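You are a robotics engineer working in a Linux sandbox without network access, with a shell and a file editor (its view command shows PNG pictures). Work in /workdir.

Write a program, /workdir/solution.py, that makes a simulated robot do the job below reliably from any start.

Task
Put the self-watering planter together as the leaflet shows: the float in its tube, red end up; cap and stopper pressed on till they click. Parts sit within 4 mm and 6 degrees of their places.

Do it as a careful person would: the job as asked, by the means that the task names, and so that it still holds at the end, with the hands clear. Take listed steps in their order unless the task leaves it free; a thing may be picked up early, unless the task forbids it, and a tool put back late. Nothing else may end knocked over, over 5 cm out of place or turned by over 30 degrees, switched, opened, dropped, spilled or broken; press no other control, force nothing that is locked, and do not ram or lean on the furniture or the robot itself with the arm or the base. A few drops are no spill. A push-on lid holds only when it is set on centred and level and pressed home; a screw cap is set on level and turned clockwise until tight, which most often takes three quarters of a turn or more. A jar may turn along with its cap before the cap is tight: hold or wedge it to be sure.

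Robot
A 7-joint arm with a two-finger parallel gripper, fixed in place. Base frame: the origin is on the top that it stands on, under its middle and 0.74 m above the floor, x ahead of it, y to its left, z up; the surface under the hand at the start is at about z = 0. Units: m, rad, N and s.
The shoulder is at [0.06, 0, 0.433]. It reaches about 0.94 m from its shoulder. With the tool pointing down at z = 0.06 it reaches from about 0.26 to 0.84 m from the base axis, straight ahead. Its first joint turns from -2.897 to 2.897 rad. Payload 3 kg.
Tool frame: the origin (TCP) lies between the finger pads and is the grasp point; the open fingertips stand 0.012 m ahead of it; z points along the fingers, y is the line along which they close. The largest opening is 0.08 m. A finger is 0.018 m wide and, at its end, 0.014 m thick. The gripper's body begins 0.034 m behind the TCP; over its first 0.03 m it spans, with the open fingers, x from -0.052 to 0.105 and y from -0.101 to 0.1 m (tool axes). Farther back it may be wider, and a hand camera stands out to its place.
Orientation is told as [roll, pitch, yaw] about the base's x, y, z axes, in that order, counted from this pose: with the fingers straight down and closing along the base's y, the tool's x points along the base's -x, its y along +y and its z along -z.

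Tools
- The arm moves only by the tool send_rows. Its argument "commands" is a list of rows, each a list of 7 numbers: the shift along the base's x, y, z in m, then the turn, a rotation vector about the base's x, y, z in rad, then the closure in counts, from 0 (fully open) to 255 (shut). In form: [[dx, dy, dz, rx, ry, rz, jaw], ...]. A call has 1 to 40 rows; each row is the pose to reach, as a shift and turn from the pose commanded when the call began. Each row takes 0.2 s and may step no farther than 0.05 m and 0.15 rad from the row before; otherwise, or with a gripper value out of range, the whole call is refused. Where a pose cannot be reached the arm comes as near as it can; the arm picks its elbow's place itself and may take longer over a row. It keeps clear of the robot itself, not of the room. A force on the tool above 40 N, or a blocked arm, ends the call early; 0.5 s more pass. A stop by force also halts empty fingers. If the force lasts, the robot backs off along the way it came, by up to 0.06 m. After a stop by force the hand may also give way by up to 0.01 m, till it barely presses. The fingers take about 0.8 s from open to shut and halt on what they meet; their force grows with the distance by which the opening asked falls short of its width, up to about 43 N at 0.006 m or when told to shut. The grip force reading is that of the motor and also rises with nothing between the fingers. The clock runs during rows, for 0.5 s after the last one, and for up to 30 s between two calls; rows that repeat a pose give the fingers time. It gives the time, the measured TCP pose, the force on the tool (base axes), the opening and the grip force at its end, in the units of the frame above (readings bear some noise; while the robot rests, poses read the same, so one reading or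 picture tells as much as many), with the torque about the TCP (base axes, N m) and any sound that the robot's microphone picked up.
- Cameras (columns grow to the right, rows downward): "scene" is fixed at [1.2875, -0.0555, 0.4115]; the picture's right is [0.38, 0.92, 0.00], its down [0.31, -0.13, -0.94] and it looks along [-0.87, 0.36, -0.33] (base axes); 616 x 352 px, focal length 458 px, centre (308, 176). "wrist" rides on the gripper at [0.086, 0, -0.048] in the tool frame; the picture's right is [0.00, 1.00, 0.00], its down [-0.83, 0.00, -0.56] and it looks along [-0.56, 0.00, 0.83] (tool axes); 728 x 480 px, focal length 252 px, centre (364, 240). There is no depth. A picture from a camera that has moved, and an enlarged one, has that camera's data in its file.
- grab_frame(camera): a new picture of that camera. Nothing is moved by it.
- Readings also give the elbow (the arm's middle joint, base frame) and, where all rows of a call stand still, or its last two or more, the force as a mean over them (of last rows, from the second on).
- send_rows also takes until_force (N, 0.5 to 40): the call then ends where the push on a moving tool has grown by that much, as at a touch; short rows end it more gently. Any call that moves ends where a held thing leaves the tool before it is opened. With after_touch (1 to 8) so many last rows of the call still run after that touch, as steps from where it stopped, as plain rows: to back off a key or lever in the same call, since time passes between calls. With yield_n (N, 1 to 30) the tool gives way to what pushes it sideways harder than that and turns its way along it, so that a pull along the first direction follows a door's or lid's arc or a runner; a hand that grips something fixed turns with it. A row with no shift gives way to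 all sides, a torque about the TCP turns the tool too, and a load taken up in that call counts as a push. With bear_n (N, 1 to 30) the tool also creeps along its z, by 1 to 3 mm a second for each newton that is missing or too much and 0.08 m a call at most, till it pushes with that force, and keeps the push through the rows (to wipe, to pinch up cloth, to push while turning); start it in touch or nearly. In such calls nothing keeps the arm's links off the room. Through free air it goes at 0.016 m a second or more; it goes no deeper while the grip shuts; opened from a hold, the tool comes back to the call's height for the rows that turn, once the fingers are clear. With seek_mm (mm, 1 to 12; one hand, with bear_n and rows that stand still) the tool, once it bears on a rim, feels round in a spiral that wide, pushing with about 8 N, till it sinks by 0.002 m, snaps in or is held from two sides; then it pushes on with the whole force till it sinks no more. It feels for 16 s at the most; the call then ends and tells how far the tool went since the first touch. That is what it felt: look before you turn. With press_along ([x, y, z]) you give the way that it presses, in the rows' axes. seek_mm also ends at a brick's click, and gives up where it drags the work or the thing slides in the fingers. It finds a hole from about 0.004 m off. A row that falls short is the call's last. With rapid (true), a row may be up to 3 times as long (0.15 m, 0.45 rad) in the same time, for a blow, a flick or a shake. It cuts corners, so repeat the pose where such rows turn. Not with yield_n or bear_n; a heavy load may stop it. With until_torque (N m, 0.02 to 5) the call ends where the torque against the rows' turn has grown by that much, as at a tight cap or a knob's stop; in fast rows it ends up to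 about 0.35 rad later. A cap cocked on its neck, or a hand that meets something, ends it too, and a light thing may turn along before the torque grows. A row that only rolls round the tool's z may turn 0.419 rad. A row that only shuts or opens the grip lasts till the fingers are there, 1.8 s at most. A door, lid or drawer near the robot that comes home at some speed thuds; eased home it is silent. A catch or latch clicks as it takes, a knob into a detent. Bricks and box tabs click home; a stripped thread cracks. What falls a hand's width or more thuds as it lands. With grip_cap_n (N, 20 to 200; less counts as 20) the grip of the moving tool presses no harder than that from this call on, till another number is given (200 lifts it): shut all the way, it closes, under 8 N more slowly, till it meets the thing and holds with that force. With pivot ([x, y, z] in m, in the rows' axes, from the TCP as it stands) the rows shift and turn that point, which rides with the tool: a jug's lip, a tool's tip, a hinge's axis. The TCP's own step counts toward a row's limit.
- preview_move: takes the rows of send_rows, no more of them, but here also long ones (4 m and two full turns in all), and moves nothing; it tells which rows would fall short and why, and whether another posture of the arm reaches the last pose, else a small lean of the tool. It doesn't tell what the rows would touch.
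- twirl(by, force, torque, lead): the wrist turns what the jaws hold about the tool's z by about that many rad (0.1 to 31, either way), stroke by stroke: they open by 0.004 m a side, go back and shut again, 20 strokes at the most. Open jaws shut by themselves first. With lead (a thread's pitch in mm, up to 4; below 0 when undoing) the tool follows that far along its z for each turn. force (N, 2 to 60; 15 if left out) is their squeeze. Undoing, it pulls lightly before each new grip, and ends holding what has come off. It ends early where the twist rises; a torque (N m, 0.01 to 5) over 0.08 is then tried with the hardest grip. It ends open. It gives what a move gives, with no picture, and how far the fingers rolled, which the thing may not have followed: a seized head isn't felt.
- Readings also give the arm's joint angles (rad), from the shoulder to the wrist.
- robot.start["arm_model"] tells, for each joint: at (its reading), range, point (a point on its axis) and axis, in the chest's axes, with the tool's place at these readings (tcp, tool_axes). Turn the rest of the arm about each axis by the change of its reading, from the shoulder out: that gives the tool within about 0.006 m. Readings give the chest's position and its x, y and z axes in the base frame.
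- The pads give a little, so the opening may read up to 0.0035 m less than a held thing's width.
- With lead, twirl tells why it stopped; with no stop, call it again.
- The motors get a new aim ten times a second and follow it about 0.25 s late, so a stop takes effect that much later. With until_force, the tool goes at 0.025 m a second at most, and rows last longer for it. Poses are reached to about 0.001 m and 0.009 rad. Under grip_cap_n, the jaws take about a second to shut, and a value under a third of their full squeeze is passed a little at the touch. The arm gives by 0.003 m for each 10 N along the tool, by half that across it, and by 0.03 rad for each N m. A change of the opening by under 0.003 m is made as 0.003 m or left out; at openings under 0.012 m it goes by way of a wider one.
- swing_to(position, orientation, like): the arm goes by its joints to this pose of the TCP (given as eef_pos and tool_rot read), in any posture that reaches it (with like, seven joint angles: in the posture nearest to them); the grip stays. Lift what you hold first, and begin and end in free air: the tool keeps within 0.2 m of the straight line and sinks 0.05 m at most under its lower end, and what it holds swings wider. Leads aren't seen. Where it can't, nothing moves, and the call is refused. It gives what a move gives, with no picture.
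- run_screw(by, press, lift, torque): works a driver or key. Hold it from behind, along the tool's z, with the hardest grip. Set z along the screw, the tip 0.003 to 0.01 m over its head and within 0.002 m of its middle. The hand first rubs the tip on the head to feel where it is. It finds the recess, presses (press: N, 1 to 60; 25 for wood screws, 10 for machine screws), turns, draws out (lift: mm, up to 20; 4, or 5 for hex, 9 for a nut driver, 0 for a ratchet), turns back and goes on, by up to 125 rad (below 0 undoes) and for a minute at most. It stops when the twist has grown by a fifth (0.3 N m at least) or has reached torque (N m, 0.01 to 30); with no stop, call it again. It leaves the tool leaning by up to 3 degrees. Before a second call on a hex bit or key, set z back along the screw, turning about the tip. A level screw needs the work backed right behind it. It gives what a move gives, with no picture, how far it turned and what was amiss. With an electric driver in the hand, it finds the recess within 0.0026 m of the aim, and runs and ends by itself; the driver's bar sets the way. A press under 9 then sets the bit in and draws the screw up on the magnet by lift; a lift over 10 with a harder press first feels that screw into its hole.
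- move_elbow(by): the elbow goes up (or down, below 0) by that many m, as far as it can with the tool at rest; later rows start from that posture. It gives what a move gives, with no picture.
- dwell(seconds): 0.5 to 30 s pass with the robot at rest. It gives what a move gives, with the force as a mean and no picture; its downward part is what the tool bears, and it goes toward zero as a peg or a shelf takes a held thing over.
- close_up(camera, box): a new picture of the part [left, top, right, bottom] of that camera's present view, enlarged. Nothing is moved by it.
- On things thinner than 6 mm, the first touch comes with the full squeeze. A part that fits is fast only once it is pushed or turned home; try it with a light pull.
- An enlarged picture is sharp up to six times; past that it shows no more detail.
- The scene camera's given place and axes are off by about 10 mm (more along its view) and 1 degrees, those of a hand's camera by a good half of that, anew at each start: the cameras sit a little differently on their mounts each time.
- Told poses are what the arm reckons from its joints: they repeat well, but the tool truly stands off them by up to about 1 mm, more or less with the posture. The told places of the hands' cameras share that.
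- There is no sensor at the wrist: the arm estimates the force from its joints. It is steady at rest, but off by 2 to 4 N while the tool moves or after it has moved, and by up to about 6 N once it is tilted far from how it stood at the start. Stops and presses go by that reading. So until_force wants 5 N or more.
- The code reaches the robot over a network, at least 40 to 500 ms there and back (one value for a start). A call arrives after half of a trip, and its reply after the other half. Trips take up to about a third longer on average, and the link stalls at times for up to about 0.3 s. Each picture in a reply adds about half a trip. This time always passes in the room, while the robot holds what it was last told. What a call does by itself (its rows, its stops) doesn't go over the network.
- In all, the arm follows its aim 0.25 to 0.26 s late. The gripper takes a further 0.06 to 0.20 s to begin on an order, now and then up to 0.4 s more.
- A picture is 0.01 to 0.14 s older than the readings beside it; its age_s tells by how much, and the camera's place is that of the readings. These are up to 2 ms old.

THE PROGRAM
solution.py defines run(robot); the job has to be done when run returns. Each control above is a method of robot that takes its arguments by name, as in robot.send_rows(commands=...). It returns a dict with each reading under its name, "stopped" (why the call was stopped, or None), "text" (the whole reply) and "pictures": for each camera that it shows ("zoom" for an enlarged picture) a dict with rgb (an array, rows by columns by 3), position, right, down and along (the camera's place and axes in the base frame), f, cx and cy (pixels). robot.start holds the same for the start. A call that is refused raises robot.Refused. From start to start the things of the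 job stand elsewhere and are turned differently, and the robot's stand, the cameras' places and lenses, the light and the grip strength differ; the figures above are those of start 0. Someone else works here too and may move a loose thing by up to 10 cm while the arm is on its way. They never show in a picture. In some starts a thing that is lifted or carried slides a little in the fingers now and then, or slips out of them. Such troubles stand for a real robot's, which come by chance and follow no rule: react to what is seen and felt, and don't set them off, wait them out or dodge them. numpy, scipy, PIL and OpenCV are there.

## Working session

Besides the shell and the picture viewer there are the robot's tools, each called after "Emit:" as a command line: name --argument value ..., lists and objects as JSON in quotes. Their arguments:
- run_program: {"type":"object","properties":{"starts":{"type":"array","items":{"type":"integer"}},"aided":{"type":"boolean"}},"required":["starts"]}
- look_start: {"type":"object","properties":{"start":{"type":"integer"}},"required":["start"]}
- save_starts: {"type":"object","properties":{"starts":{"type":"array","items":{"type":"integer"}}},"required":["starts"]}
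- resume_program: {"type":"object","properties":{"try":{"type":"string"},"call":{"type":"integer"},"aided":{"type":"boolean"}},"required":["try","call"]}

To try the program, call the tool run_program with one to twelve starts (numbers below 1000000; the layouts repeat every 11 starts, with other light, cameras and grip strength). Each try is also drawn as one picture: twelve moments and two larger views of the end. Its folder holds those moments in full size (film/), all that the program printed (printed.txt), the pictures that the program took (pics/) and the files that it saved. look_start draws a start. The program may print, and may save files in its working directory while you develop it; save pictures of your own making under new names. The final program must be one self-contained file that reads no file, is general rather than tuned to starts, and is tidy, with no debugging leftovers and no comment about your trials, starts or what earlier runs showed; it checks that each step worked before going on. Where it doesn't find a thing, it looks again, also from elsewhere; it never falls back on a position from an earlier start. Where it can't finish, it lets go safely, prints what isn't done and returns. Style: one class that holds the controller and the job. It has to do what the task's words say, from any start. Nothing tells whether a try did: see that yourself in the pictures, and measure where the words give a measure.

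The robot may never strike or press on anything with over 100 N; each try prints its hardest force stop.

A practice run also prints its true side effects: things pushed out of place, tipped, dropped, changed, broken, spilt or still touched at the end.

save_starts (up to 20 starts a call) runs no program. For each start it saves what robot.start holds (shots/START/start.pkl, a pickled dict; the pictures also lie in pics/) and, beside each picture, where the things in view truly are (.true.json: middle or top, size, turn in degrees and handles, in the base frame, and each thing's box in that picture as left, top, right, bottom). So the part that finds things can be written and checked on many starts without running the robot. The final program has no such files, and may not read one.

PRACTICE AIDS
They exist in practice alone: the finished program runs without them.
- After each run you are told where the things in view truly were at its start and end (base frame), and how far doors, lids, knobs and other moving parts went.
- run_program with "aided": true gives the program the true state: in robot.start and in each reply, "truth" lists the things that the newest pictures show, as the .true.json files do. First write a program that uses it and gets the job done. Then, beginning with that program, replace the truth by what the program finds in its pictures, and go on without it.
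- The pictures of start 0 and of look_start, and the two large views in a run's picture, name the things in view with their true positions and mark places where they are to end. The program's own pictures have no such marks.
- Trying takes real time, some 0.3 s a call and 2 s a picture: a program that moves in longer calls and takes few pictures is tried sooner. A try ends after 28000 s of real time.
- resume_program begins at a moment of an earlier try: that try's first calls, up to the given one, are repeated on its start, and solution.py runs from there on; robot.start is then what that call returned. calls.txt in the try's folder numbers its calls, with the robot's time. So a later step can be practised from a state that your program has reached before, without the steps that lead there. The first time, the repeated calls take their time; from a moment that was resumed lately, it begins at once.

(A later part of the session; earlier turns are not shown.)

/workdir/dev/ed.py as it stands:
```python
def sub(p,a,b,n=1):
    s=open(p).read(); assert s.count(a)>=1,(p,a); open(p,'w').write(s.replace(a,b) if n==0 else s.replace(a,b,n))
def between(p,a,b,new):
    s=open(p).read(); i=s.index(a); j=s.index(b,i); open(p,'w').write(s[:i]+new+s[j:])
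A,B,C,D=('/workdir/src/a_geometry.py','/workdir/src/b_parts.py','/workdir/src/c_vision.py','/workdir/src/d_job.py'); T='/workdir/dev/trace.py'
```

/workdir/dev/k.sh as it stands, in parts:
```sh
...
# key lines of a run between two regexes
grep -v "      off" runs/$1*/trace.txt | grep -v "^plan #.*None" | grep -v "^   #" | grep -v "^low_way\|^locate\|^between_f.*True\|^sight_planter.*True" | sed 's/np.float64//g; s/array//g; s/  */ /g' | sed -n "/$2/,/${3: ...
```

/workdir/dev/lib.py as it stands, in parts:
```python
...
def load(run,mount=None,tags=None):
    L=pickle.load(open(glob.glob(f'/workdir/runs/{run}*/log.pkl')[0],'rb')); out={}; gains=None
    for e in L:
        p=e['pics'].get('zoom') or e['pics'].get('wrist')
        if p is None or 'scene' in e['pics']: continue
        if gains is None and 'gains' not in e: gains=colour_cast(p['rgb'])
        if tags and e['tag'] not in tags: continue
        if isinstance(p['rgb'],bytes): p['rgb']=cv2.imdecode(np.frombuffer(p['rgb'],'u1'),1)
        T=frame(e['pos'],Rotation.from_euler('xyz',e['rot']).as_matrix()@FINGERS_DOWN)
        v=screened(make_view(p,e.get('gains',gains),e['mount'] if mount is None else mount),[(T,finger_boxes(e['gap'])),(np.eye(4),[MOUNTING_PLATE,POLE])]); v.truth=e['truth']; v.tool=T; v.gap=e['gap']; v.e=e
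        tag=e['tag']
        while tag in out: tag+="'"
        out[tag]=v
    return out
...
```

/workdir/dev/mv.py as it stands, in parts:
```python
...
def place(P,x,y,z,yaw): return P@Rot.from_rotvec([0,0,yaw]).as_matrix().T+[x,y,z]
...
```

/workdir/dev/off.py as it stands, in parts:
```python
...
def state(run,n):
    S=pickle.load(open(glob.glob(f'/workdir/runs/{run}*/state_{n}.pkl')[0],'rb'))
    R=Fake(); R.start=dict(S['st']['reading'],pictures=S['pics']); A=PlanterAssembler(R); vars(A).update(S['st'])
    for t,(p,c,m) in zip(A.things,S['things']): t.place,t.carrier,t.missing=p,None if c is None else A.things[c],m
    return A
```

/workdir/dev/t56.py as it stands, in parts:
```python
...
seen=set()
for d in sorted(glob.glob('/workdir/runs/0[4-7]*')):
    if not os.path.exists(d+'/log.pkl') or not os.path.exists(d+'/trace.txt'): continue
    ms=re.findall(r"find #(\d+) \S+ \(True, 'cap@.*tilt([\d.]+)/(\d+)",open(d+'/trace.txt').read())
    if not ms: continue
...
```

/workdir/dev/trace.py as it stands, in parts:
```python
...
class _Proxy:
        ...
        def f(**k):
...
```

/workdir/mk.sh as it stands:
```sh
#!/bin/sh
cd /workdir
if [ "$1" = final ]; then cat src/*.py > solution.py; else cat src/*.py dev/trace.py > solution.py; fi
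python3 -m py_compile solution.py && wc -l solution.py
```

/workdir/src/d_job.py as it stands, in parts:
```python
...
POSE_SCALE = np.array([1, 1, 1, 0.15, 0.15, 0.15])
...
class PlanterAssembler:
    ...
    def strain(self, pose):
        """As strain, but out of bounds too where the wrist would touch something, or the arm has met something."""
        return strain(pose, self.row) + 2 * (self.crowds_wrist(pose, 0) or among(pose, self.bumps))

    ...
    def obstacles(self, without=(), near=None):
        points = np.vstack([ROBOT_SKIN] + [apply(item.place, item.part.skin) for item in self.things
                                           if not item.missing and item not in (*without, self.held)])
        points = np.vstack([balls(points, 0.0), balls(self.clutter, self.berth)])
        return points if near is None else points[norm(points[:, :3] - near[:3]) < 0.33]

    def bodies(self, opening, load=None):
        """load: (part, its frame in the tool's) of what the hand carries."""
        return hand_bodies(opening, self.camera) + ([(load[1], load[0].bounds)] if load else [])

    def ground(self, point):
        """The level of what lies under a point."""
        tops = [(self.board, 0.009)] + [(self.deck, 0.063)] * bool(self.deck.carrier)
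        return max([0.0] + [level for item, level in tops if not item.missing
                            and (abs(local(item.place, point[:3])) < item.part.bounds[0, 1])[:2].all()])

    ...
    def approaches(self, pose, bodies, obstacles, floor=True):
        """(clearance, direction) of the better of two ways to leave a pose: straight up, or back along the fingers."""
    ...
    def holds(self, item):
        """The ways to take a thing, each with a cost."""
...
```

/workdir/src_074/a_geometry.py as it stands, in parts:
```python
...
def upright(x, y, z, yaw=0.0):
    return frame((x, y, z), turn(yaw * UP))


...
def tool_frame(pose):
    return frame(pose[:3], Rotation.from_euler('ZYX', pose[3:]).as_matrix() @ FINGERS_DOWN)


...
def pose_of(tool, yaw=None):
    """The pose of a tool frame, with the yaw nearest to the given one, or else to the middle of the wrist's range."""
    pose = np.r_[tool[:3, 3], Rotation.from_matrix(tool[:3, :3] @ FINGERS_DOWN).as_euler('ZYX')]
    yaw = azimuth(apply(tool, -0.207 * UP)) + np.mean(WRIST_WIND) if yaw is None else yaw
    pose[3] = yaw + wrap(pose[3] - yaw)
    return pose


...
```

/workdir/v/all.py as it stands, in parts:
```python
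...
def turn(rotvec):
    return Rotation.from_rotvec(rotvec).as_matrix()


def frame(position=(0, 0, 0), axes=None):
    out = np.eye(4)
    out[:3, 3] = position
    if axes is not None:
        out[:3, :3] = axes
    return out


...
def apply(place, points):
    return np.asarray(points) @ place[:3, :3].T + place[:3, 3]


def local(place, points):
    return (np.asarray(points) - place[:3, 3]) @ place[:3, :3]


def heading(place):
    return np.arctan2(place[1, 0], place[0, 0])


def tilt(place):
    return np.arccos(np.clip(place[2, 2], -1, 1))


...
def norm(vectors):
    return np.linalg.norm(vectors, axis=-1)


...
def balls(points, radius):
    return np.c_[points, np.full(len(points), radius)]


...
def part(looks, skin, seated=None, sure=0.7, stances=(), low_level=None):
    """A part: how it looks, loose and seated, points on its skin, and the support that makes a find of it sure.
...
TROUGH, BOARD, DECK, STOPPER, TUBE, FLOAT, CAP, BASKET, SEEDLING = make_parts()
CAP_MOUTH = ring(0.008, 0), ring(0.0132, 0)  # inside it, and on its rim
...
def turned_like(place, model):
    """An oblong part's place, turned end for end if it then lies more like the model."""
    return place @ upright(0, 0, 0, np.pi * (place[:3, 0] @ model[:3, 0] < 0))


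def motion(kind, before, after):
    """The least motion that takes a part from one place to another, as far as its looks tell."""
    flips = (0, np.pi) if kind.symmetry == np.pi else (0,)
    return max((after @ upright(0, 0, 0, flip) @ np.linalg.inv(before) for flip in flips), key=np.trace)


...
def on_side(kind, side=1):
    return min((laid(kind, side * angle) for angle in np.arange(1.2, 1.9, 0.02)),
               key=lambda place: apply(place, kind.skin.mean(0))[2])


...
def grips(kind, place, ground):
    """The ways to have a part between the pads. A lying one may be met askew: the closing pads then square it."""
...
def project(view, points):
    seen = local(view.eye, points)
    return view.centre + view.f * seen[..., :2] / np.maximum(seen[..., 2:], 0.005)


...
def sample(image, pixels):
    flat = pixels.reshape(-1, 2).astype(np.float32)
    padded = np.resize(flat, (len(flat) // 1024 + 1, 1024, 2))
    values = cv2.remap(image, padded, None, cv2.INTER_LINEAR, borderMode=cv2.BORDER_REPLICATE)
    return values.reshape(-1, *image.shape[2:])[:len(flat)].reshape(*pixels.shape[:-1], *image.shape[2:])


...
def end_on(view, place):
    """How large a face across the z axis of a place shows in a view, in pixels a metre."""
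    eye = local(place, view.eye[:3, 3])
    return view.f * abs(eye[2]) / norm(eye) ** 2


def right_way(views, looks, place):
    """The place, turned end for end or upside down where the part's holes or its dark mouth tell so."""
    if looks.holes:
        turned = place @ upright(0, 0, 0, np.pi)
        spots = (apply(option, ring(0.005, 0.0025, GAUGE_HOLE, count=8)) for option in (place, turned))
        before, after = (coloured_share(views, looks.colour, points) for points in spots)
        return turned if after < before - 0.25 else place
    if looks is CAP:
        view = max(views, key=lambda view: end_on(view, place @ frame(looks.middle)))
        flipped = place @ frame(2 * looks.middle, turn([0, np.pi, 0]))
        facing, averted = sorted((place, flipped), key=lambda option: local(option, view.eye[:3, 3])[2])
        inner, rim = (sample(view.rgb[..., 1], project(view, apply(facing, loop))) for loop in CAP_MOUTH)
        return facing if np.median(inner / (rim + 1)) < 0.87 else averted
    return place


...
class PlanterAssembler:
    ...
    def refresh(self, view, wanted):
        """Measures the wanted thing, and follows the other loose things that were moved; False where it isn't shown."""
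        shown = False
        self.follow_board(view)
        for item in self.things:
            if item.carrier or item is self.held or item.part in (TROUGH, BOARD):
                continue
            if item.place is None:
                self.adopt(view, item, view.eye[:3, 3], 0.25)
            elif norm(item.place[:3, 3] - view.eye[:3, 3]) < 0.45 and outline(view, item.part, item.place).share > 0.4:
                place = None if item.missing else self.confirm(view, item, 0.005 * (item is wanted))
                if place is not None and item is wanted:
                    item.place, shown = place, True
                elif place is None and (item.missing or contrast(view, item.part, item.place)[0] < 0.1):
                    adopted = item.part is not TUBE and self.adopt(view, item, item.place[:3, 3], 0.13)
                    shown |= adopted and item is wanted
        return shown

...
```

View /workdir/v/a.png

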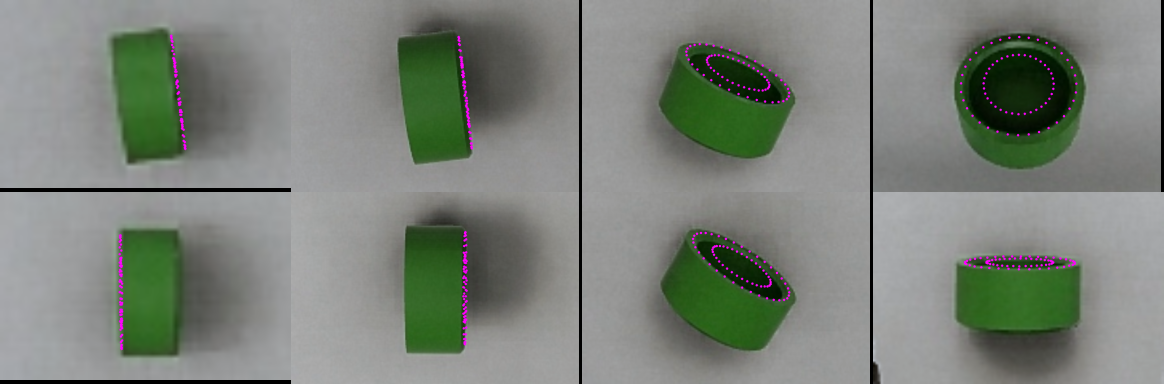

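```bash
cd /workdir/dev; cat > t58.py <<'E'
from lib import *
import re
def ratio(view,facing):
    inner, rim = (project(view, apply(facing, loop)) for loop in CAP_MOUTH)
    ends = rim[np.argsort(norm(rim - rim.mean(0)))[-len(rim) // 4:]]
    return np.median(sample(view.rgb[..., 1], inner)) / np.median(sample(view.rgb[..., 1], ends))
seen=set(); out={True:[],False:[]}
for d in sorted(glob.glob('/workdir/runs/0[4-7]*')):
    if not os.path.exists(d+'/log.pkl') or not os.path.exists(d+'/trace.txt'): continue
    ms=re.findall(r"find #(\d+) \S+ \(True, 'cap@.*tilt([\d.]+)/(\d+)",open(d+'/trace.txt').read())
    if not ms: continue
    L=pickle.load(open(d+'/log.pkl','rb')); ns=[int(e['tag'][1:]) for e in L]
    for n,a,b in ms:
        n=int(n)
        if (d,b) in seen and b!='90': continue
        seen.add((d,b))
        if n not in ns or ns.index(n)+1>=len(L): continue
        i=ns.index(n); place=[p for k,p in L[i+1]['places'] if k=='cap'][0]
        V=list(load(os.path.basename(d),tags=[e['tag'] for e in L[max(i-2,0):i+2]]).values()); s=''
        flipped = place @ frame(2 * CAP.middle, turn([0, np.pi, 0]))
        for v in V:
            facing, averted = sorted((place, flipped), key=lambda option: local(option, v.eye[:3, 3])[2])
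            e=end_on(v,place@frame(CAP.middle)); rs=[ratio(v,frame(k*0.001*facing[:3,2])@facing) for k in (-1,0,1)]
            if e>300: s+=' | %4d %s %.2f %.2f %.2f'%(e,'M' if facing is place else 'T',*rs)
        print(d[-12:-9],d[-3:],n,b,s)
E
python3 t58.py
```

```text
044 195 143 0  |  848 T 1.02 1.01 1.01 | 2538 T 0.99 1.00 1.00 | 2331 T 1.01 1.00 1.00 | 1356 T 1.02 1.01 1.03
046 220 129 0  |  854 T 1.04 1.04 1.02 | 2470 T 1.31 1.33 1.34 | 2683 T 1.00 1.01 1.01 | 1194 T 1.06 1.06 0.97
063 236 197 0  |  900 T 0.98 0.98 0.98 | 2422 T 0.94 0.93 0.92 | 2898 T 0.98 0.99 1.00 | 1746 T 1.00 1.01 1.01
063 238 163 158  |  861 M 0.87 0.86 0.84 | 2051 M 0.53 0.64 0.66 | 2845 M 0.76 0.73 0.70 |  771 M 0.76 0.78 0.79
063 238 204 159  |  844 M 0.65 0.69 0.70 | 2565 M 0.81 0.87 0.83 | 2580 M 0.40 0.45 0.49 | 1715 M 0.66 0.66 0.66
063 238 233 180  |  860 M 0.71 0.71 0.71 | 2358 M 0.49 0.55 0.44 | 2911 M 0.44 0.44 0.47 | 1551 M 0.41 0.42 0.42
063 239 524 0  |  892 T 1.13 1.13 1.12 | 2991 T 1.00 1.00 0.99 | 2402 T 0.98 0.99 1.02 | 1346 T 1.01 1.01 0.99
063 240 262 0  |  828 T 1.07 1.08 1.08 | 2326 T 0.99 1.01 1.01 | 2891 T 1.02 1.00 1.01 | 1470 T 1.03 1.00 1.00
063 241 439 0  |  354 T 1.22 1.14 1.00
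070 244 127 180  |  819 M 0.53 0.54 0.55 | 2358 M 0.42 0.42 0.41 | 2918 M 0.80 0.86 0.86 |  822 M 0.49 0.49 0.49
070 244 208 90  | 1145 T 0.96 1.00 1.02 |  426 M 0.53 0.23 0.13
073 258 136 0  |  866 T 1.05 1.04 1.04 | 2330 T 1.00 1.00 0.99 | 2912 T 1.01 1.00 1.01 | 1406 T 1.02 1.02 1.02
073 263 122 0  |  876 T 1.03 1.03 1.04 | 2430 T 0.98 0.98 0.98 | 2671 T 1.02 1.01 1.02 |  780 T 1.00 1.02 1.03
078 310 131 152  |  817 M 0.64 0.65 0.68 | 2532 M 0.70 0.70 0.70 | 2635 M 0.25 0.26 0.33 | 1644 M 0.69 0.69 0.70
078 310 157 90  |  851 T 0.54 0.50 0.43
078 310 275 90  |  852 T 0.89 0.94 0.91 |  902 M 0.67 0.60 0.52 |  375 M 0.59 0.51 0.47
079 310 131 180  |  853 M 0.52 0.53 0.53 | 2335 M 0.40 0.40 0.38 | 2885 M 0.35 0.37 0.43 |  812 M 0.50 0.50 0.50
079 310 265 90  |  892 T 0.59 0.47 0.41 | 1711 T 0.39 0.38 0.34
079 310 385 90  |  841 M 0.48 0.43 0.40
```

```bash
cd /workdir; python3 - <<'E'
exec(open('dev/ed.py').read())
between(C,"    if looks is CAP:\n        view = max(views","    return place\n\n\ndef detect",'''    view = max(views, key=lambda view: end_on(view, place @ frame(looks.middle)))
    if looks is CAP and end_on(view, place @ frame(looks.middle)) > 600:
        flipped = place @ frame(2 * looks.middle, turn([0, np.pi, 0]))
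        facing, averted = sorted((place, flipped), key=lambda option: local(option, view.eye[:3, 3])[2])
        return facing if mouth_shade(view, facing) < 0.83 else averted
''')
sub(C,"def right_way(",'''def mouth_shade(view, place):
    """How bright a cap at a place is inside its mouth, as a share of the rim: all round, or where that shows widest."""
    loops = [project(view, apply(place, loop)) for loop in CAP_MOUTH]
    inner, rim = (sample(view.rgb[..., 1], loop) + 1 for loop in loops)
    widest = np.argsort(norm(loops[1] - loops[1].mean(0)))[-len(rim) // 4:]
    return min(np.median(inner / rim), np.median(inner) / np.median(rim[widest]))


def right_way(''')
sub(D,"""                    item.place, shown = place, True
""","""                    item.place, shown = right_way([view], item.part, place) if tilt(place) > 0.3 else place, True
""")
s=open('dev/t58.py').read().replace("rs=[ratio(v,","rs=[mouth_shade(v,").replace("e>300","e>600"); open('dev/t58.py','w').write(s)
E
awk 'length>120' src/*.py; cd dev; python3 t58.py
```

```text
044 195 143 0  |  848 T 1.02 1.01 1.01 | 2538 T 0.99 1.00 1.00 | 2331 T 1.01 1.00 1.00 | 1356 T 1.02 1.00 0.99
046 220 129 0  |  854 T 1.04 1.04 1.02 | 2470 T 1.01 1.02 1.01 | 2683 T 1.00 1.01 1.01 | 1194 T 1.02 1.03 0.97
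063 236 197 0  |  900 T 0.98 0.98 0.98 | 2422 T 0.94 0.93 0.92 | 2898 T 0.98 0.99 1.00 | 1746 T 1.00 1.00 1.00
063 238 163 158  |  861 M 0.81 0.81 0.80 | 2051 M 0.53 0.64 0.66 | 2845 M 0.63 0.62 0.62 |  771 M 0.76 0.78 0.79
063 238 204 159  |  844 M 0.64 0.67 0.70 | 2565 M 0.72 0.72 0.72 | 2580 M 0.40 0.45 0.49 | 1715 M 0.66 0.66 0.67
063 238 233 180  |  860 M 0.56 0.57 0.57 | 2358 M 0.49 0.54 0.45 | 2911 M 0.44 0.43 0.43 | 1551 M 0.41 0.41 0.41
063 239 524 0  |  892 T 1.03 1.02 1.02 | 2991 T 1.00 1.00 0.99 | 2402 T 0.98 0.99 1.00 | 1346 T 1.01 1.01 0.99
063 240 262 0  |  828 T 1.06 1.07 1.07 | 2326 T 0.99 1.01 1.01 | 2891 T 1.00 1.00 0.99 | 1470 T 0.97 0.98 1.00
063 241 439 0 
070 244 127 180  |  819 M 0.52 0.52 0.51 | 2358 M 0.42 0.42 0.41 | 2918 M 0.48 0.51 0.51 |  822 M 0.50 0.50 0.50
070 244 208 90  | 1145 T 0.96 1.00 1.01
073 258 136 0  |  866 T 1.05 1.04 1.04 | 2330 T 1.00 1.00 0.99 | 2912 T 1.01 1.00 1.00 | 1406 T 0.98 1.02 1.02
073 263 122 0  |  876 T 1.03 1.03 1.04 | 2430 T 0.98 0.98 0.98 | 2671 T 1.01 1.00 1.00 |  780 T 0.96 1.01 1.02
078 310 131 152  |  817 M 0.64 0.65 0.69 | 2532 M 0.70 0.70 0.70 | 2635 M 0.25 0.26 0.33 | 1644 M 0.68 0.68 0.70
078 310 157 90  |  851 T 0.54 0.50 0.44
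078 310 275 90  |  852 T 0.89 0.94 0.91 |  902 M 0.65 0.61 0.47
079 310 131 180  |  853 M 0.52 0.51 0.51 | 2335 M 0.40 0.41 0.39 | 2885 M 0.35 0.38 0.39 |  812 M 0.50 0.50 0.50
079 310 265 90  |  892 T 0.60 0.48 0.42 | 1711 T 0.39 0.39 0.35
079 310 385 90  |  841 M 0.49 0.43 0.41
```

```bash
cd /workdir; sed -n '/def approaches/,/def holds/p' src/d_job.py; sed -n '/^def pose_of/,/^def /p' src/a_geometry.py; cd dev; cat > t59.py <<'E'
from off import *
import warnings; warnings.simplefilter('error')
A=state('078_start310',106); A.cap.place=frame((.4,.09,0))@on_side(CAP)
h=sorted(A.holds(A.cap),key=lambda h:h.cost)[:6]
for hold in h:
    for spin in np.arange(8)*np.pi/4:
        p=A.cap.place@upright(0,0,0,spin); f=p@frame(2*CAP.middle,turn([0,np.pi,0])); change=motion(CAP,p,f)
        pose=pose_of(change@tool_frame(hold.pose),hold.pose[3]); r=A.approaches(pose,A.bodies(hold.opening),A.obstacles(near=pose))[0]
        assert norm((pose-hold.pose)*POSE_SCALE)>0.012
print('ok',len(h))
E
python3 t59.py
```

```text
    def approaches(self, pose, bodies, obstacles, floor=True):
        """(clearance, direction) of the better of two ways to leave a pose: straight up, or back along the fingers."""
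        least = clearance(pose, bodies, obstacles, 0.012, floor)
        if least < 0.001:
            return least, UP
        ways = []
        for way in (UP, -tool_frame(pose)[:3, 2]):
            ways.append((min(least, *(clearance(shifted(pose, way * back), bodies, obstacles, 0.012)
                                      for back in (0.012, 0.026, 0.04, 0.055, 0.07))), way))
            if ways[-1][0] > least - 0.001:
                break
        return max(ways, key=lambda entry: entry[0])

    def holds(self, item):
def pose_of(tool, yaw=None):
    """The pose of a tool frame, with the yaw nearest to the given one, or else to the middle of the wrist's range."""
    pose = np.r_[tool[:3, 3], Rotation.from_matrix(tool[:3, :3] @ FINGERS_DOWN).as_euler('ZYX')]
    yaw = azimuth(apply(tool, -0.207 * UP)) + np.mean(WRIST_WIND) if yaw is None else yaw
    pose[3] = yaw + wrap(pose[3] - yaw)
    return pose


def shifted(pose, shift):
ok 6Exception ignored in: <_io.FileIO name='/workdir/runs/078_start310/state_106.pkl' mode='rb' closefd=True>
Traceback (most recent call last):
  File "/workdir/dev/off.py", line 7, in state
    S=pickle.load(open(glob.glob(f'/workdir/runs/{run}*/state_{n}.pkl')[0],'rb'))
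ResourceWarning: unclosed file <_io.BufferedReader name='/workdir/runs/078_start310/state_106.pkl'>
```

```bash
cd /workdir; echo "{'cap':[R(),R()],'stopper':[R()]}" > dev/drops.txt; ./mk.sh
```

```text
2371 solution.py
```

Emit:
run_program --starts '[314,315,316,317,318,319]' --aided true

```text
start 314: the program ran to its end; ended at 1224 s after 454 calls; force stops 0; side effects: none; picture: runs/080_start314/film.png
truly, at the start (base frame, m): planter trough middle [0.305, 0.3, 0.035], turned -11.0 degrees; planter deck middle [0.012, 0.276, 0.012], turned 16.0 degrees; gauge tube middle [0.544, 0.229, 0.061], turned 0.0 degrees; gauge float middle [0.604, 0.229, 0.053], turned 0.0 degrees; net basket middle [0.534, 0.309, 0.032], turned 0.0 degrees; seedling plug middle [0.674, 0.31, 0.056], turned 0.0 degrees; net basket middle [0.606, 0.309, 0.032], turned 0.0 degrees; seedling plug middle [0.737, 0.31, 0.056], turned 0.0 degrees; filler stopper middle [0.734, 0.23, 0.021], turned 0.0 degrees; gauge cap middle [0.669, 0.23, 0.016], turned 0.0 degrees; seedling board middle [0.634, 0.274, 0.018], turned 0.0 degrees; yellow t-shirt middle [0.426, 0.508, 0.032], its own corners (two of the hem, then the upper outer ends) [[0.431, 0.429, 0.001], [0.422, 0.501, 0.001], [0.524, 0.557, 0.001], [0.349, 0.453, 0.001]], the middle of its top edge [0.448, 0.592, 0.005], 20% lying open
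truly, at the end (base frame, m): planter trough middle [0.27, 0.319, 0.035], turned -11.0 degrees; planter deck middle [0.269, 0.32, 0.07], turned -12.0 degrees; gauge tube middle [0.376, 0.298, 0.062], turned 4.0 degrees; gauge float middle [0.377, 0.299, 0.058], turned -3.0 degrees; net basket middle [0.324, 0.308, 0.051], turned 68.0 degrees; seedling plug middle [0.215, 0.331, 0.079], turned -12.0 degrees; net basket middle [0.214, 0.331, 0.051], turned 11.0 degrees; seedling plug middle [0.324, 0.307, 0.079], turned -14.0 degrees; filler stopper middle [0.269, 0.32, 0.084], turned 2.0 degrees; gauge cap middle [0.376, 0.298, 0.111], turned 2.0 degrees; yellow t-shirt middle [0.426, 0.508, 0.032], its own corners (two of the hem, then the upper outer ends) [[0.431, 0.429, 0.001], [0.422, 0.501, 0.001], [0.524, 0.557, 0.001], [0.349, 0.453, 0.001]], the middle of its top edge [0.448, 0.592, 0.005], 20% lying open; seedling board middle [0.634, 0.274, 0.018], turned 0.0 degrees; planter leaflet middle [0.041, 0.533, 0.133], turned 3.0 degrees

start 315: the program ran to its end; ended at 726 s after 303 calls; force stops 0; side effects: none; picture: runs/080_start315/film.png
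truly, at the start (base frame, m): planter trough middle [0.305, 0.265, 0.035], turned -13.0 degrees; planter deck middle [0.007, 0.274, 0.012], turned 7.0 degrees; gauge tube middle [0.545, 0.235, 0.061], turned 0.0 degrees; gauge float middle [0.605, 0.235, 0.053], turned 0.0 degrees; net basket middle [0.535, 0.315, 0.032], turned 0.0 degrees; seedling plug middle [0.675, 0.315, 0.056], turned 0.0 degrees; net basket middle [0.607, 0.315, 0.032], turned 0.0 degrees; seedling plug middle [0.738, 0.315, 0.056], turned 0.0 degrees; filler stopper middle [0.735, 0.235, 0.021], turned 0.0 degrees; gauge cap middle [0.67, 0.235, 0.016], turned 0.0 degrees
truly, at the end (base frame, m): planter trough middle [0.305, 0.265, 0.035], turned -13.0 degrees; planter deck middle [0.305, 0.266, 0.07], turned -13.0 degrees; gauge tube middle [0.412, 0.241, 0.062], turned 3.0 degrees; gauge float middle [0.413, 0.241, 0.058], turned 1.0 degrees; net basket middle [0.361, 0.252, 0.051], turned -36.0 degrees; seedling plug middle [0.36, 0.253, 0.079], turned -13.0 degrees; net basket middle [0.25, 0.278, 0.051], turned -1.0 degrees; seedling plug middle [0.252, 0.278, 0.079], turned -13.0 degrees; filler stopper middle [0.305, 0.266, 0.084], turned -12.0 degrees; gauge cap middle [0.412, 0.241, 0.111], turned -1.0 degrees; yellow t-shirt middle [0.426, 0.508, 0.032], its own corners (two of the hem, then the upper outer ends) [[0.431, 0.429, 0.001], [0.422, 0.501, 0.001], [0.524, 0.557, 0.001], [0.349, 0.453, 0.001]], the middle of its top edge [0.448, 0.592, 0.005], 20% lying open; planter leaflet middle [-0.015, 0.529, 0.133], turned -7.0 degrees
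truly, parts that move: brown carton back wall turns from 90 (shut) to 0 (open) degrees: 178 at the start, 178 to 178 on the way, 178 at the end; brown carton back bottom flap turns from 90 (shut) to 0 (open) degrees: 0 at the start, 0 to 0 on the way, 0 at the end; brown carton left wall turns from 90 (shut) to 0 (open) degrees: 2 at the start, 2 to 2 on the way, 2 at the end; brown carton right bottom flap turns from 90 (shut) to 0 (open) degrees: -0 at the start, -0 to -0 on the way, -0 at the end; brown carton front bottom flap turns from 90 (shut) to 0 (open) degrees: 0 at the start, 0 to 0 on the way, 0 at the end

start 316: the program ran to its end; ended at 817 s after 335 calls; force stops 0; side effects: none; picture: runs/080_start316/film.png
truly, at the start (base frame, m): planter trough middle [0.016, 0.448, 0.035], turned 28.0 degrees; planter deck middle [-0.226, 0.197, 0.012], turned 66.0 degrees; gauge tube middle [0.219, 0.552, 0.061], turned 45.0 degrees; gauge float middle [0.262, 0.594, 0.053], turned 45.0 degrees; net basket middle [0.156, 0.601, 0.032], turned 45.0 degrees; seedling plug middle [0.255, 0.7, 0.056], turned 45.0 degrees; net basket middle [0.206, 0.652, 0.032], turned 45.0 degrees; seedling plug middle [0.299, 0.745, 0.056], turned 45.0 degrees; filler stopper middle [0.354, 0.686, 0.021], turned 45.0 degrees; gauge cap middle [0.308, 0.64, 0.016], turned 45.0 degrees; yellow t-shirt middle [-0.058, 0.66, 0.032], its own corners (two of the hem, then the upper outer ends) [[0.001, 0.608, 0.001], [-0.056, 0.652, 0.001], [-0.024, 0.765, 0.001], [-0.074, 0.567, 0.001]], the middle of its top edge [-0.102, 0.735, 0.005], 20% lying open; planter leaflet middle [-0.358, 0.409, 0.133], turned 52.0 degrees
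truly, at the end (base frame, m): planter trough middle [0.016, 0.448, 0.035], turned 28.0 degrees; planter deck middle [0.017, 0.448, 0.07], turned 28.0 degrees; gauge tube middle [0.113, 0.498, 0.062], turned 43.0 degrees; gauge float middle [0.113, 0.496, 0.058], turned 42.0 degrees; net basket middle [0.066, 0.474, 0.051], turned 80.0 degrees; seedling plug middle [0.065, 0.473, 0.079], turned 30.0 degrees; net basket middle [-0.034, 0.421, 0.051], turned 43.0 degrees; seedling plug middle [-0.033, 0.422, 0.079], turned 27.0 degrees; filler stopper middle [0.017, 0.448, 0.084], turned 41.0 degrees; gauge cap middle [0.113, 0.498, 0.111], turned 59.0 degrees; yellow t-shirt middle [-0.058, 0.66, 0.032], its own corners (two of the hem, then the upper outer ends) [[0.001, 0.608, 0.001], [-0.056, 0.652, 0.001], [-0.024, 0.765, 0.001], [-0.074, 0.567, 0.001]], the middle of its top edge [-0.102, 0.735, 0.005], 20% lying open; seedling board middle [0.251, 0.647, 0.018], turned 45.0 degrees

start 317: the program ran to its end; ended at 1078 s after 408 calls; force stops 0; side effects: none; picture: runs/080_start317/film.png
truly, at the start (base frame, m): planter trough middle [0.408, 0.262, 0.035], turned 8.0 degrees; planter deck middle [0.068, 0.274, 0.012], turned -8.0 degrees; gauge tube middle [0.645, 0.235, 0.061], turned 0.0 degrees; gauge float middle [0.705, 0.235, 0.053], turned 0.0 degrees; net basket middle [0.635, 0.315, 0.032], turned 0.0 degrees; seedling plug middle [0.775, 0.315, 0.056], turned 0.0 degrees; net basket middle [0.707, 0.315, 0.032], turned 0.0 degrees; seedling plug middle [0.838, 0.315, 0.056], turned 0.0 degrees; filler stopper middle [0.835, 0.235, 0.021], turned 0.0 degrees; gauge cap middle [0.77, 0.235, 0.016], turned 0.0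 degrees; planter leaflet middle [0.141, 0.538, 0.133], turned -2.0 degrees; yellow t-shirt middle [0.526, 0.508, 0.032], its own corners (two of the hem, then the upper outer ends) [[0.531, 0.429, 0.001], [0.522, 0.501, 0.001], [0.624, 0.557, 0.001], [0.449, 0.453, 0.001]], the middle of its top edge [0.548, 0.592, 0.005], 20% lying open
truly, at the end (base frame, m): planter trough middle [0.408, 0.262, 0.035], turned 8.0 degrees; planter deck middle [0.408, 0.264, 0.07], turned 8.0 degrees; gauge tube middle [0.516, 0.279, 0.062], turned 1.0 degrees; gauge float middle [0.516, 0.28, 0.058], turned -3.0 degrees; net basket middle [0.464, 0.271, 0.051], turned 9.0 degrees; seedling plug middle [0.463, 0.272, 0.079], turned 10.0 degrees; net basket middle [0.353, 0.255, 0.051], turned 15.0 degrees; seedling plug middle [0.352, 0.255, 0.079], turned 9.0 degrees; filler stopper middle [0.408, 0.264, 0.084], turned 96.0 degrees; gauge cap middle [0.516, 0.279, 0.111], turned 1.0 degrees; yellow t-shirt middle [0.526, 0.508, 0.032], its own corners (two of the hem, then the upper outer ends) [[0.531, 0.429, 0.001], [0.522, 0.501, 0.001], [0.624, 0.557, 0.001], [0.449, 0.453, 0.001]], the middle of its top edge [0.548, 0.592, 0.005], 20% lying open; seedling board middle [0.735, 0.28, 0.018], turned 0.0 degrees

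start 318: the program ran to its end; ended at 997 s after 461 calls; force stops 0; side effects: none; picture: runs/080_start318/film.png
truly, at the start (base frame, m): planter trough middle [0.428, 0.263, 0.035], turned -5.0 degrees; planter deck middle [0.08, 0.261, 0.012], turned 7.0 degrees; gauge tube middle [0.645, 0.235, 0.061], turned 0.0 degrees; gauge float middle [0.705, 0.235, 0.053], turned 0.0 degrees; net basket middle [0.635, 0.315, 0.032], turned 0.0 degrees; seedling plug middle [0.775, 0.315, 0.056], turned 0.0 degrees; net basket middle [0.707, 0.315, 0.032], turned 0.0 degrees; seedling plug middle [0.838, 0.315, 0.056], turned 0.0 degrees; filler stopper middle [0.835, 0.235, 0.021], turned 0.0 degrees; gauge cap middle [0.77, 0.235, 0.016], turned 0.0 degrees
truly, at the end (base frame, m): planter trough middle [0.428, 0.263, 0.035], turned -5.0 degrees; planter deck middle [0.428, 0.263, 0.07], turned -4.0 degrees; gauge tube middle [0.536, 0.256, 0.062], turned 4.0 degrees; gauge float middle [0.536, 0.256, 0.058], turned 3.0 degrees; net basket middle [0.484, 0.258, 0.051], turned 41.0 degrees; seedling plug middle [0.482, 0.258, 0.079], turned -4.0 degrees; net basket middle [0.373, 0.267, 0.051], turned 19.0 degrees; seedling plug middle [0.373, 0.266, 0.079], turned -4.0 degrees; filler stopper middle [0.428, 0.263, 0.084], turned 19.0 degrees; gauge cap middle [0.536, 0.256, 0.111], turned -56.0 degrees; yellow t-shirt middle [0.526, 0.508, 0.032], its own corners (two of the hem, then the upper outer ends) [[0.531, 0.429, 0.001], [0.522, 0.501, 0.001], [0.624, 0.557, 0.001], [0.449, 0.453, 0.001]], the middle of its top edge [0.548, 0.592, 0.005], 20% lying open; seedling board middle [0.735, 0.28, 0.018], turned 0.0 degrees

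start 319: the program ran to its end; ended at 2202 s after 914 calls; force stops 0; side effects: none; picture: runs/080_start319/film.png
truly, at the start (base frame, m): planter trough middle [0.444, 0.282, 0.035], turned 2.0 degrees; planter deck middle [0.131, 0.299, 0.012], turned 24.0 degrees; gauge tube middle [0.645, 0.235, 0.061], turned 0.0 degrees; gauge float middle [0.705, 0.235, 0.053], turned 0.0 degrees; net basket middle [0.635, 0.315, 0.032], turned 0.0 degrees; seedling plug middle [0.775, 0.315, 0.056], turned 0.0 degrees; net basket middle [0.707, 0.315, 0.032], turned 0.0 degrees; seedling plug middle [0.838, 0.315, 0.056], turned 0.0 degrees; filler stopper middle [0.835, 0.235, 0.021], turned 0.0 degrees; gauge cap middle [0.77, 0.235, 0.016], turned 0.0 degrees
truly, at the end (base frame, m): planter trough middle [0.443, 0.321, 0.035], turned -3.0 degrees; planter deck middle [0.443, 0.321, 0.07], turned -3.0 degrees; gauge tube middle [0.55, 0.315, 0.062], turned -2.0 degrees; gauge float middle [0.551, 0.315, 0.058], turned -3.0 degrees; net basket middle [0.386, 0.325, 0.051], turned -10.0 degrees; seedling plug middle [0.5, 0.318, 0.079], turned -3.0 degrees; net basket middle [0.499, 0.318, 0.051], turned -1.0 degrees; seedling plug middle [0.838, 0.315, 0.056], turned 0.0 degrees; filler stopper middle [0.581, 0.213, 0.012], turned -177.0 degrees; gauge cap middle [0.55, 0.315, 0.111], turned 4.0 degrees; yellow t-shirt middle [0.526, 0.508, 0.032], its own corners (two of the hem, then the upper outer ends) [[0.531, 0.429, 0.001], [0.522, 0.501, 0.001], [0.624, 0.557, 0.001], [0.449, 0.453, 0.001]], the middle of its top edge [0.548, 0.592, 0.005], 20% lying open; seedling board middle [0.735, 0.28, 0.018], turned 0.0 degrees
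FAIL stopper
FAIL seedling
Not sure: the seedling was felt to go into its place, but could not be seen there.
```

```bash
cd /workdir; echo "{}" > dev/drops.txt; awk '/^STEP .* stopper/{p=1} /^STEP .* tube/{exit} p' runs/080_start319/trace.txt | grep -E "^(DROP|pick|find |lower|insert|nudge|drag|plan_shove)|left the" | sed 's/np.float64//g; s/array//g' | cut -c1-115 | head -50; echo; awk '/^STEP .* seedling/{n++} n==2' runs/080_start319/trace.txt | grep -E "^(DROP|pick|find |lower|insert|nudge|drag|plan_shove|inspect)|left the" | sed 's/np.float64//g; s/array//g' | cut -c1-115 | head -14
```

```text
pick #64 6.2s (True, 'stopper', '')
DROP stopper 33
insert #67 2.4s (False, 'stopper')
find #83 6.7s (True, 'stopper@[0.581 0.213 0.012] err[ 0.1 -0.1  0. ] tilt180.0/180')
pick #83 18.1s (False, 'stopper', '')
pick #89 22.0s (False, 'stopper', '')
nudge #98 20.1s (True, ([0.   , 0.044, 0.   , 0.   , 0.   , 0.   ]), 'trough@[0.444 0.323 0.035] err[-0.  40.9 -0.1
pick #101 9.9s (False, 'stopper', '')
pick #114 14.4s (True, 'basket', 'aside')
lower #119 0.0s (True, 'basket', ([ 0.8,  0.2, -0.3]), 0, ([ 1.05, -0.  ,  0.  ]))
insert #121 1.4s (True, 'basket')
find #131 6.1s (True, 'basket@[0.516 0.091 0.023] err[-0.3 -0.7  0. ] tilt0.0/0')
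pick #131 10.2s (False, 'stopper', '')
pick #140 8.7s (True, 'basket', 'aside')
lower #145 0.0s (True, 'basket', ([ 0.3,  0.3, -0.3]), 0, ([ 0.  , -0.01,  0.  ]))
insert #147 1.3s (True, 'basket')
find #157 6.7s (True, 'basket@[0.514 0.092 0.023] err[-0.6 -0.8  0. ] tilt0.0/0')
pick #157 10.2s (False, 'stopper', '')
pick #166 8.8s (True, 'basket', 'aside')
lower #171 0.0s (True, 'basket', ([-0.4, -0.3, -0. ]), 0, ([ 2.09, -0.01,  0.  ]))
insert #173 1.4s (True, 'basket')
find #183 6.8s (True, 'basket@[0.516 0.092 0.023] err[-1.2 -1.   0. ] tilt0.0/0')
pick #183 10.4s (False, 'stopper', '')
pick #192 8.9s (True, 'basket', 'aside')
lower #197 0.0s (True, 'basket', ([-0.1, -0.2, -0.2]), 0, ([ 0., -0., -0.]))
insert #199 1.5s (True, 'basket')
find #209 5.9s (True, 'basket@[0.514 0.092 0.023] err[0.2 0.  0. ] tilt0.0/0')
pick #209 10.6s (False, 'stopper', '')
pick #218 8.6s (True, 'basket', 'aside')
lower #223 0.0s (True, 'basket', ([ 0. , -0.2,  0. ]), 0, ([ 2.09, -0.01,  0.  ]))
insert #225 1.4s (True, 'basket')
find #235 6.2s (True, 'basket@[0.516 0.091 0.023] err[-0.8 -0.7  0. ] tilt0.0/0')
pick #235 10.2s (False, 'stopper', '')
pick #244 8.3s (True, 'basket', 'aside')
lower #249 0.0s (True, 'basket', ([ 0.5,  0. , -0. ]), 0, ([ 0.  , -0.01, -0.  ]))
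insert #251 1.3s (True, 'basket')
find #261 6.0s (True, 'basket@[0.515 0.092 0.023] err[ 0.2 -0.7  0. ] tilt0.0/0')
pick #261 10.1s (False, 'stopper', '')
pick #270 7.5s (True, 'basket', 'aside')
lower #275 0.0s (True, 'basket', ([-0.1, -0.3,  0.1]), 0, ([ 2.09, -0.02,  0.  ]))
insert #277 1.3s (True, 'basket')
find #287 6.9s (True, 'basket@[0.516 0.092 0.023] err[-0.8 -0.4  0. ] tilt0.0/0')
pick #287 10.4s (False, 'stopper', '')
pick #296 8.2s (True, 'basket', 'aside')
lower #301 0.0s (True, 'basket', ([ 0.9, -0.3, -0. ]), 0, ([ 0.  , -0.01,  0.  ]))
insert #303 1.5s (True, 'basket')
find #313 7.4s (True, 'basket@[0.514 0.092 0.023] err[-0.8 -0.2  0. ] tilt0.0/0')
pick #313 10.4s (False, 'stopper', '')
pick #322 8.2s (True, 'basket', 'aside')
lower #327 0.0s (True, 'basket', ([0.4, 0.4, 0.3]), 0, ([ 2.09, -0.01,  0.  ]))

pick #804 0.3s (False, 'seedling', '')
pick #811 0.7s (False, 'seedling', '')
plan_shove #811 7.2s None
pick #811 7.2s (False, 'seedling', '')
pick #811 0.3s (False, 'seedling', '')
plan_shove #811 6.7s None
pick #811 6.7s (False, 'seedling', '')
inspect #818 0.1s (True, 'seedling@[0.5   0.318 0.08 ] err[-0.3  0.2  0.9] dyaw0.0 tilt0.0/0', ([ 0.2,  0.8, -0.2])
find #909 29.0s (False, 'seedling@[0.388 0.323 0.08 ] err[-112.4    5.     1.1] dyaw0.1 tilt0.0/0')
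inspect #909 30.0s (True, 'seedling@[0.388 0.323 0.08 ] err[-112.4    5.     1.1] dyaw0.1 tilt0.0/0', ([0., 0., 0.]
```

```bash
cd /workdir; sed -n '/def plans(self/,/def free_seats/p' src/d_job.py; awk '/^STEP .* seedling/{n++} n==2' runs/080_start319/trace.txt | grep -vE "^ +(#|off)" | sed 's/np.float64//g; s/array//g' | cut -c1-140 | head -12; cd dev; cat > t60.py <<'E'
from off import *
n=sorted(int(f.split('_')[-1][:-4]) for f in glob.glob('/workdir/runs/080_start319/state_*'))[-1]
A=state('080_start319',n)
for t in A.things: print(t.part.name,t.place[:3,3],round(tilt(t.place),2),t.missing,bool(t.carrier))
print(len(A.clutter),A.bumps,len(A.fumbles),A.pose)
s=[t for t in A.things if t.part is SEEDLING and not t.carrier][0]
print(len(A.holds(s)),sorted(round(A.strain(h.pose),2) for h in grips(SEEDLING,s.place,.009))[:8])
E
python3 t60.py
```

```text
    def plans(self, item, target):
        """Holds for a thing: to take it to its seat, if one is given, or to where it can be taken better.

        A fallen thing is first stood up on the table, unless it is one that topples there.
        """
        holds, asides = self.holds(item), [] if item.carrier else self.free_seats(item)
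        stand_up = tilt(item.place) > 0.5 and item.part is not STOPPER and item.takes < 4
        early = sum(stand_up and tilt(aside.rest) < 0.1 for aside in asides)
        yield from (self.plan(item, aside, holds) for aside in asides[:early])
        direct = target and self.plan(item, target, holds)
        cramped = item is self.deck and item.place[2, 3] < 0.003 and not (direct and direct.cost < 7)
        yield from map(self.plan_tow, (GAUGE_HOLE, *BASKET_HOLES) if cramped else ())
        yield direct
        yield from (self.plan(item, aside, holds) for aside in asides[early:])

    def hindrances(self, item):
        """The loose things that are in the way of a thing's grips, first those that bar the most."""
        loose = [other for other in self.things if other.part.stances and not other.carrier and not other.missing]
        fixed = self.obstacles(loose, item.place[:3, 3])
        holds = [(hold.pose, self.bodies(hold.span + 0.009))
                 for hold in grips(item.part, item.place, self.ground(apply(item.place, item.part.middle)))]
        holds = [hold for hold in holds if self.strain(hold[0]) < 1 and self.approaches(*hold, fixed)[0] > 0.001]
        near = [other for other in loose if other is not item and norm((other.place - item.place)[:3, 3]) < 0.2]
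        counts = [sum(self.approaches(*hold, skin)[0] < 0.002 for hold in holds)
                  for skin in (balls(apply(other.place, other.part.skin), 0.0) for other in near)]
        return [near[index] for index in np.argsort(counts)[::-1] if counts[index]]

    def free_seats(self, item):
STEP #804 seedling
plan #804 0.0s ('seedling', None)
plan #804 0.0s ('seedling', None)
plan #804 0.0s ('seedling', None)
pick #804 0.3s (False, 'seedling', '')
refresh #808 0.2s (True, 'seedling@[0.837 0.314 0.056] err[-0.7 -0.6  0.2] dyaw-0.0 tilt0.0/0')
plan #808 0.0s ('seedling', None)
plan #808 0.0s ('seedling', None)
plan #808 0.0s ('seedling', None)
plan #811 0.0s ('seedling', None)
plan #811 0.0s ('seedling', None)
plan #811 0.0s ('seedling', None)
trough [ 0.442  0.321 -0.   ] 0.0 False False
deck [0.444 0.32  0.059] 0.0 False True
stopper [0.58  0.213 0.024] 3.14 False False
cap [0.553 0.316 0.104] 0.0 False True
float [0.551 0.315 0.014] 0.0 False True
board [0.734 0.279 0.   ] 0.0 False False
tube [0.551 0.315 0.01 ] 0.0 False True
basket [0.388 0.323 0.029] 0.0 False True
basket [0.5   0.317 0.029] 0.0 False True
seedling [0.5   0.318 0.033] 0.0 False True
seedling [0.838 0.314 0.009] 0.0 False False
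1265 [] 0 [ 0.5    0.317  0.16  -0.836 -0.008  0.002]
0 [np.float64(0.54), np.float64(0.55), np.float64(0.56), np.float64(0.56), np.float64(0.58), np.float64(0.58), np.float64(0.59), np.float64(0.59)]
```

```bash
cd /workdir; sed -n '/def obstacles/,/def ground/p' src/d_job.py; cd dev; cat >> t60.py <<'E'
G=[h for h in grips(SEEDLING,s.place,A.ground(s.place[:3,3])) if A.strain(h.pose)<1]; print(len(G),A.ground(s.place[:3,3]),s.place.round(3),A.berth)
cl=A.clutter; 
for name,ob in (('all',A.obstacles([],s.place[:3,3])),('others',A.obstacles([s],s.place[:3,3])),('own',balls(apply(s.place,SEEDLING.skin),0.0))):
    print(name,len(ob),max(A.approaches(h.pose,A.bodies(h.span+.009),ob)[0] for h in G))
print(cl[norm(cl[:,:2]-s.place[:2,3])<.13].round(3)[:10])
E
python3 t60.py | tail -22
```

```text
    def obstacles(self, without=(), near=None):
        points = np.vstack([ROBOT_SKIN] + [apply(item.place, item.part.skin) for item in self.things
                                           if not item.missing and item not in (*without, self.held)])
        points = np.vstack([balls(points, 0.0), balls(self.clutter, self.berth)])
        return points if near is None else points[norm(points[:, :3] - near[:3]) < 0.33]

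    def bodies(self, opening, load=None):
        """load: (part, its frame in the tool's) of what the hand carries."""
        return hand_bodies(opening, self.camera) + ([(load[1], load[0].bounds)] if load else [])

    def ground(self, point):
trough [ 0.442  0.321 -0.   ] 0.0 False False
deck [0.444 0.32  0.059] 0.0 False True
stopper [0.58  0.213 0.024] 3.14 False False
cap [0.553 0.316 0.104] 0.0 False True
float [0.551 0.315 0.014] 0.0 False True
board [0.734 0.279 0.   ] 0.0 False False
tube [0.551 0.315 0.01 ] 0.0 False True
basket [0.388 0.323 0.029] 0.0 False True
basket [0.5   0.317 0.029] 0.0 False True
seedling [0.5   0.318 0.033] 0.0 False True
seedling [0.838 0.314 0.009] 0.0 False False
1265 [] 0 [ 0.5    0.317  0.16  -0.836 -0.008  0.002]
0 [np.float64(0.54), np.float64(0.55), np.float64(0.56), np.float64(0.56), np.float64(0.58), np.float64(0.58), np.float64(0.59), np.float64(0.59)]
15 0.009 [[ 1.     0.     0.     0.838]
 [-0.     1.     0.     0.314]
 [ 0.     0.     1.     0.009]
 [ 0.     0.     0.     1.   ]] 0.015
all 5672 -0.0025391518381630285
others 5195 0.012
own 477 -0.0025391518381630285
[]
```

```bash
cd /workdir; sed -n '/def strain/,/def obstacles/p' src/d_job.py; cd dev; cat > t61.py <<'E'
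from off import *
for run in ('080_start319','078_start308','080_start318','080_start317'):
    n=sorted(int(f.split('_')[-1][:-4]) for f in glob.glob(f'/workdir/runs/{run}/state_*'))[-1]
    A=state(run,n); s=[t for t in A.things if t.part is SEEDLING and not t.carrier][0]
    print(run,s.place[:3,3].round(4),round(heading(s.place),3),len(A.holds(s)),np.array([h.pose[3:5] for h in A.holds(s)]).round(2).tolist())
    own=balls(apply(s.place,SEEDLING.skin),0.0)
    R=[(round(A.strain(h.pose),2),h.pose[3:5].round(2).tolist()) for h in grips(SEEDLING,s.place,.009) if A.approaches(h.pose,A.bodies(h.span+.009),own)[0]>.001]
    print('   ',sorted(R)[:6])
E
python3 t61.py | sed 's/np.float64//g' | cut -c1-330
```

```text
    def strain(self, pose):
        """As strain, but out of bounds too where the wrist would touch something, or the arm has met something."""
        return strain(pose, self.row) + 2 * (self.crowds_wrist(pose, 0) or among(pose, self.bumps))

    def crowds_wrist(self, pose, margin):
        """Whether anything comes nearer to the wrist than by that margin."""
        wrist = wrist_balls(pose) + [0, 0, 0, margin]
        if any(norm(self.clutter - ball[:3]).min(initial=ball[2]) < ball[3] for ball in wrist):
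            return True
        return (wrist[:, 2] - wrist[:, 3]).min() < 0.15 and any(
            distance(item.place, item.part.bounds, wrist, 0.06 + margin) < 0 for item in self.things
            if not item.missing and item is not self.held)

    def obstacles(self, without=(), near=None):
080_start319 [0.838 0.314 0.009] -0.0 0 []
    [((1.97), [-1.96, 0.0]), ((1.97), [-1.83, 0.0]), ((1.97), [-1.7, 0.0]), ((1.97), [-1.57, 0.0]), ((1.97), [-1.44, 0.0]), ((1.97), [-1.31, 0.0])]
078_start308 [0.839 0.313 0.009] -0.005 1 [[3.14, 0.66]]
    [((0.64), [3.14, 0.66]), ((1.99), [-1.97, 0.0]), ((1.99), [-1.84, 0.0]), ((1.99), [-1.71, 0.0]), ((1.99), [-1.58, 0.0]), ((1.99), [-1.44, 0.0])]
080_start318 [0.838 0.316 0.009] -0.009 1 [[3.13, 0.66]]
    [((0.65), [3.13, 0.66]), ((2.0), [-1.84, 0.0]), ((2.0), [-1.71, 0.0]), ((2.0), [-1.58, 0.0]), ((2.0), [-1.45, 0.0]), ((2.0), [-1.32, 0.0])]
080_start317 [0.837 0.314 0.009] -0.014 2 [[3.13, 0.8], [3.13, 0.66]]
    [((0.57), [3.13, 0.8]), ((0.62), [3.13, 0.66]), ((1.97), [-1.85, 0.0]), ((1.97), [-1.72, 0.0]), ((1.97), [-1.58, 0.0]), ((1.97), [-1.45, 0.0])]
```

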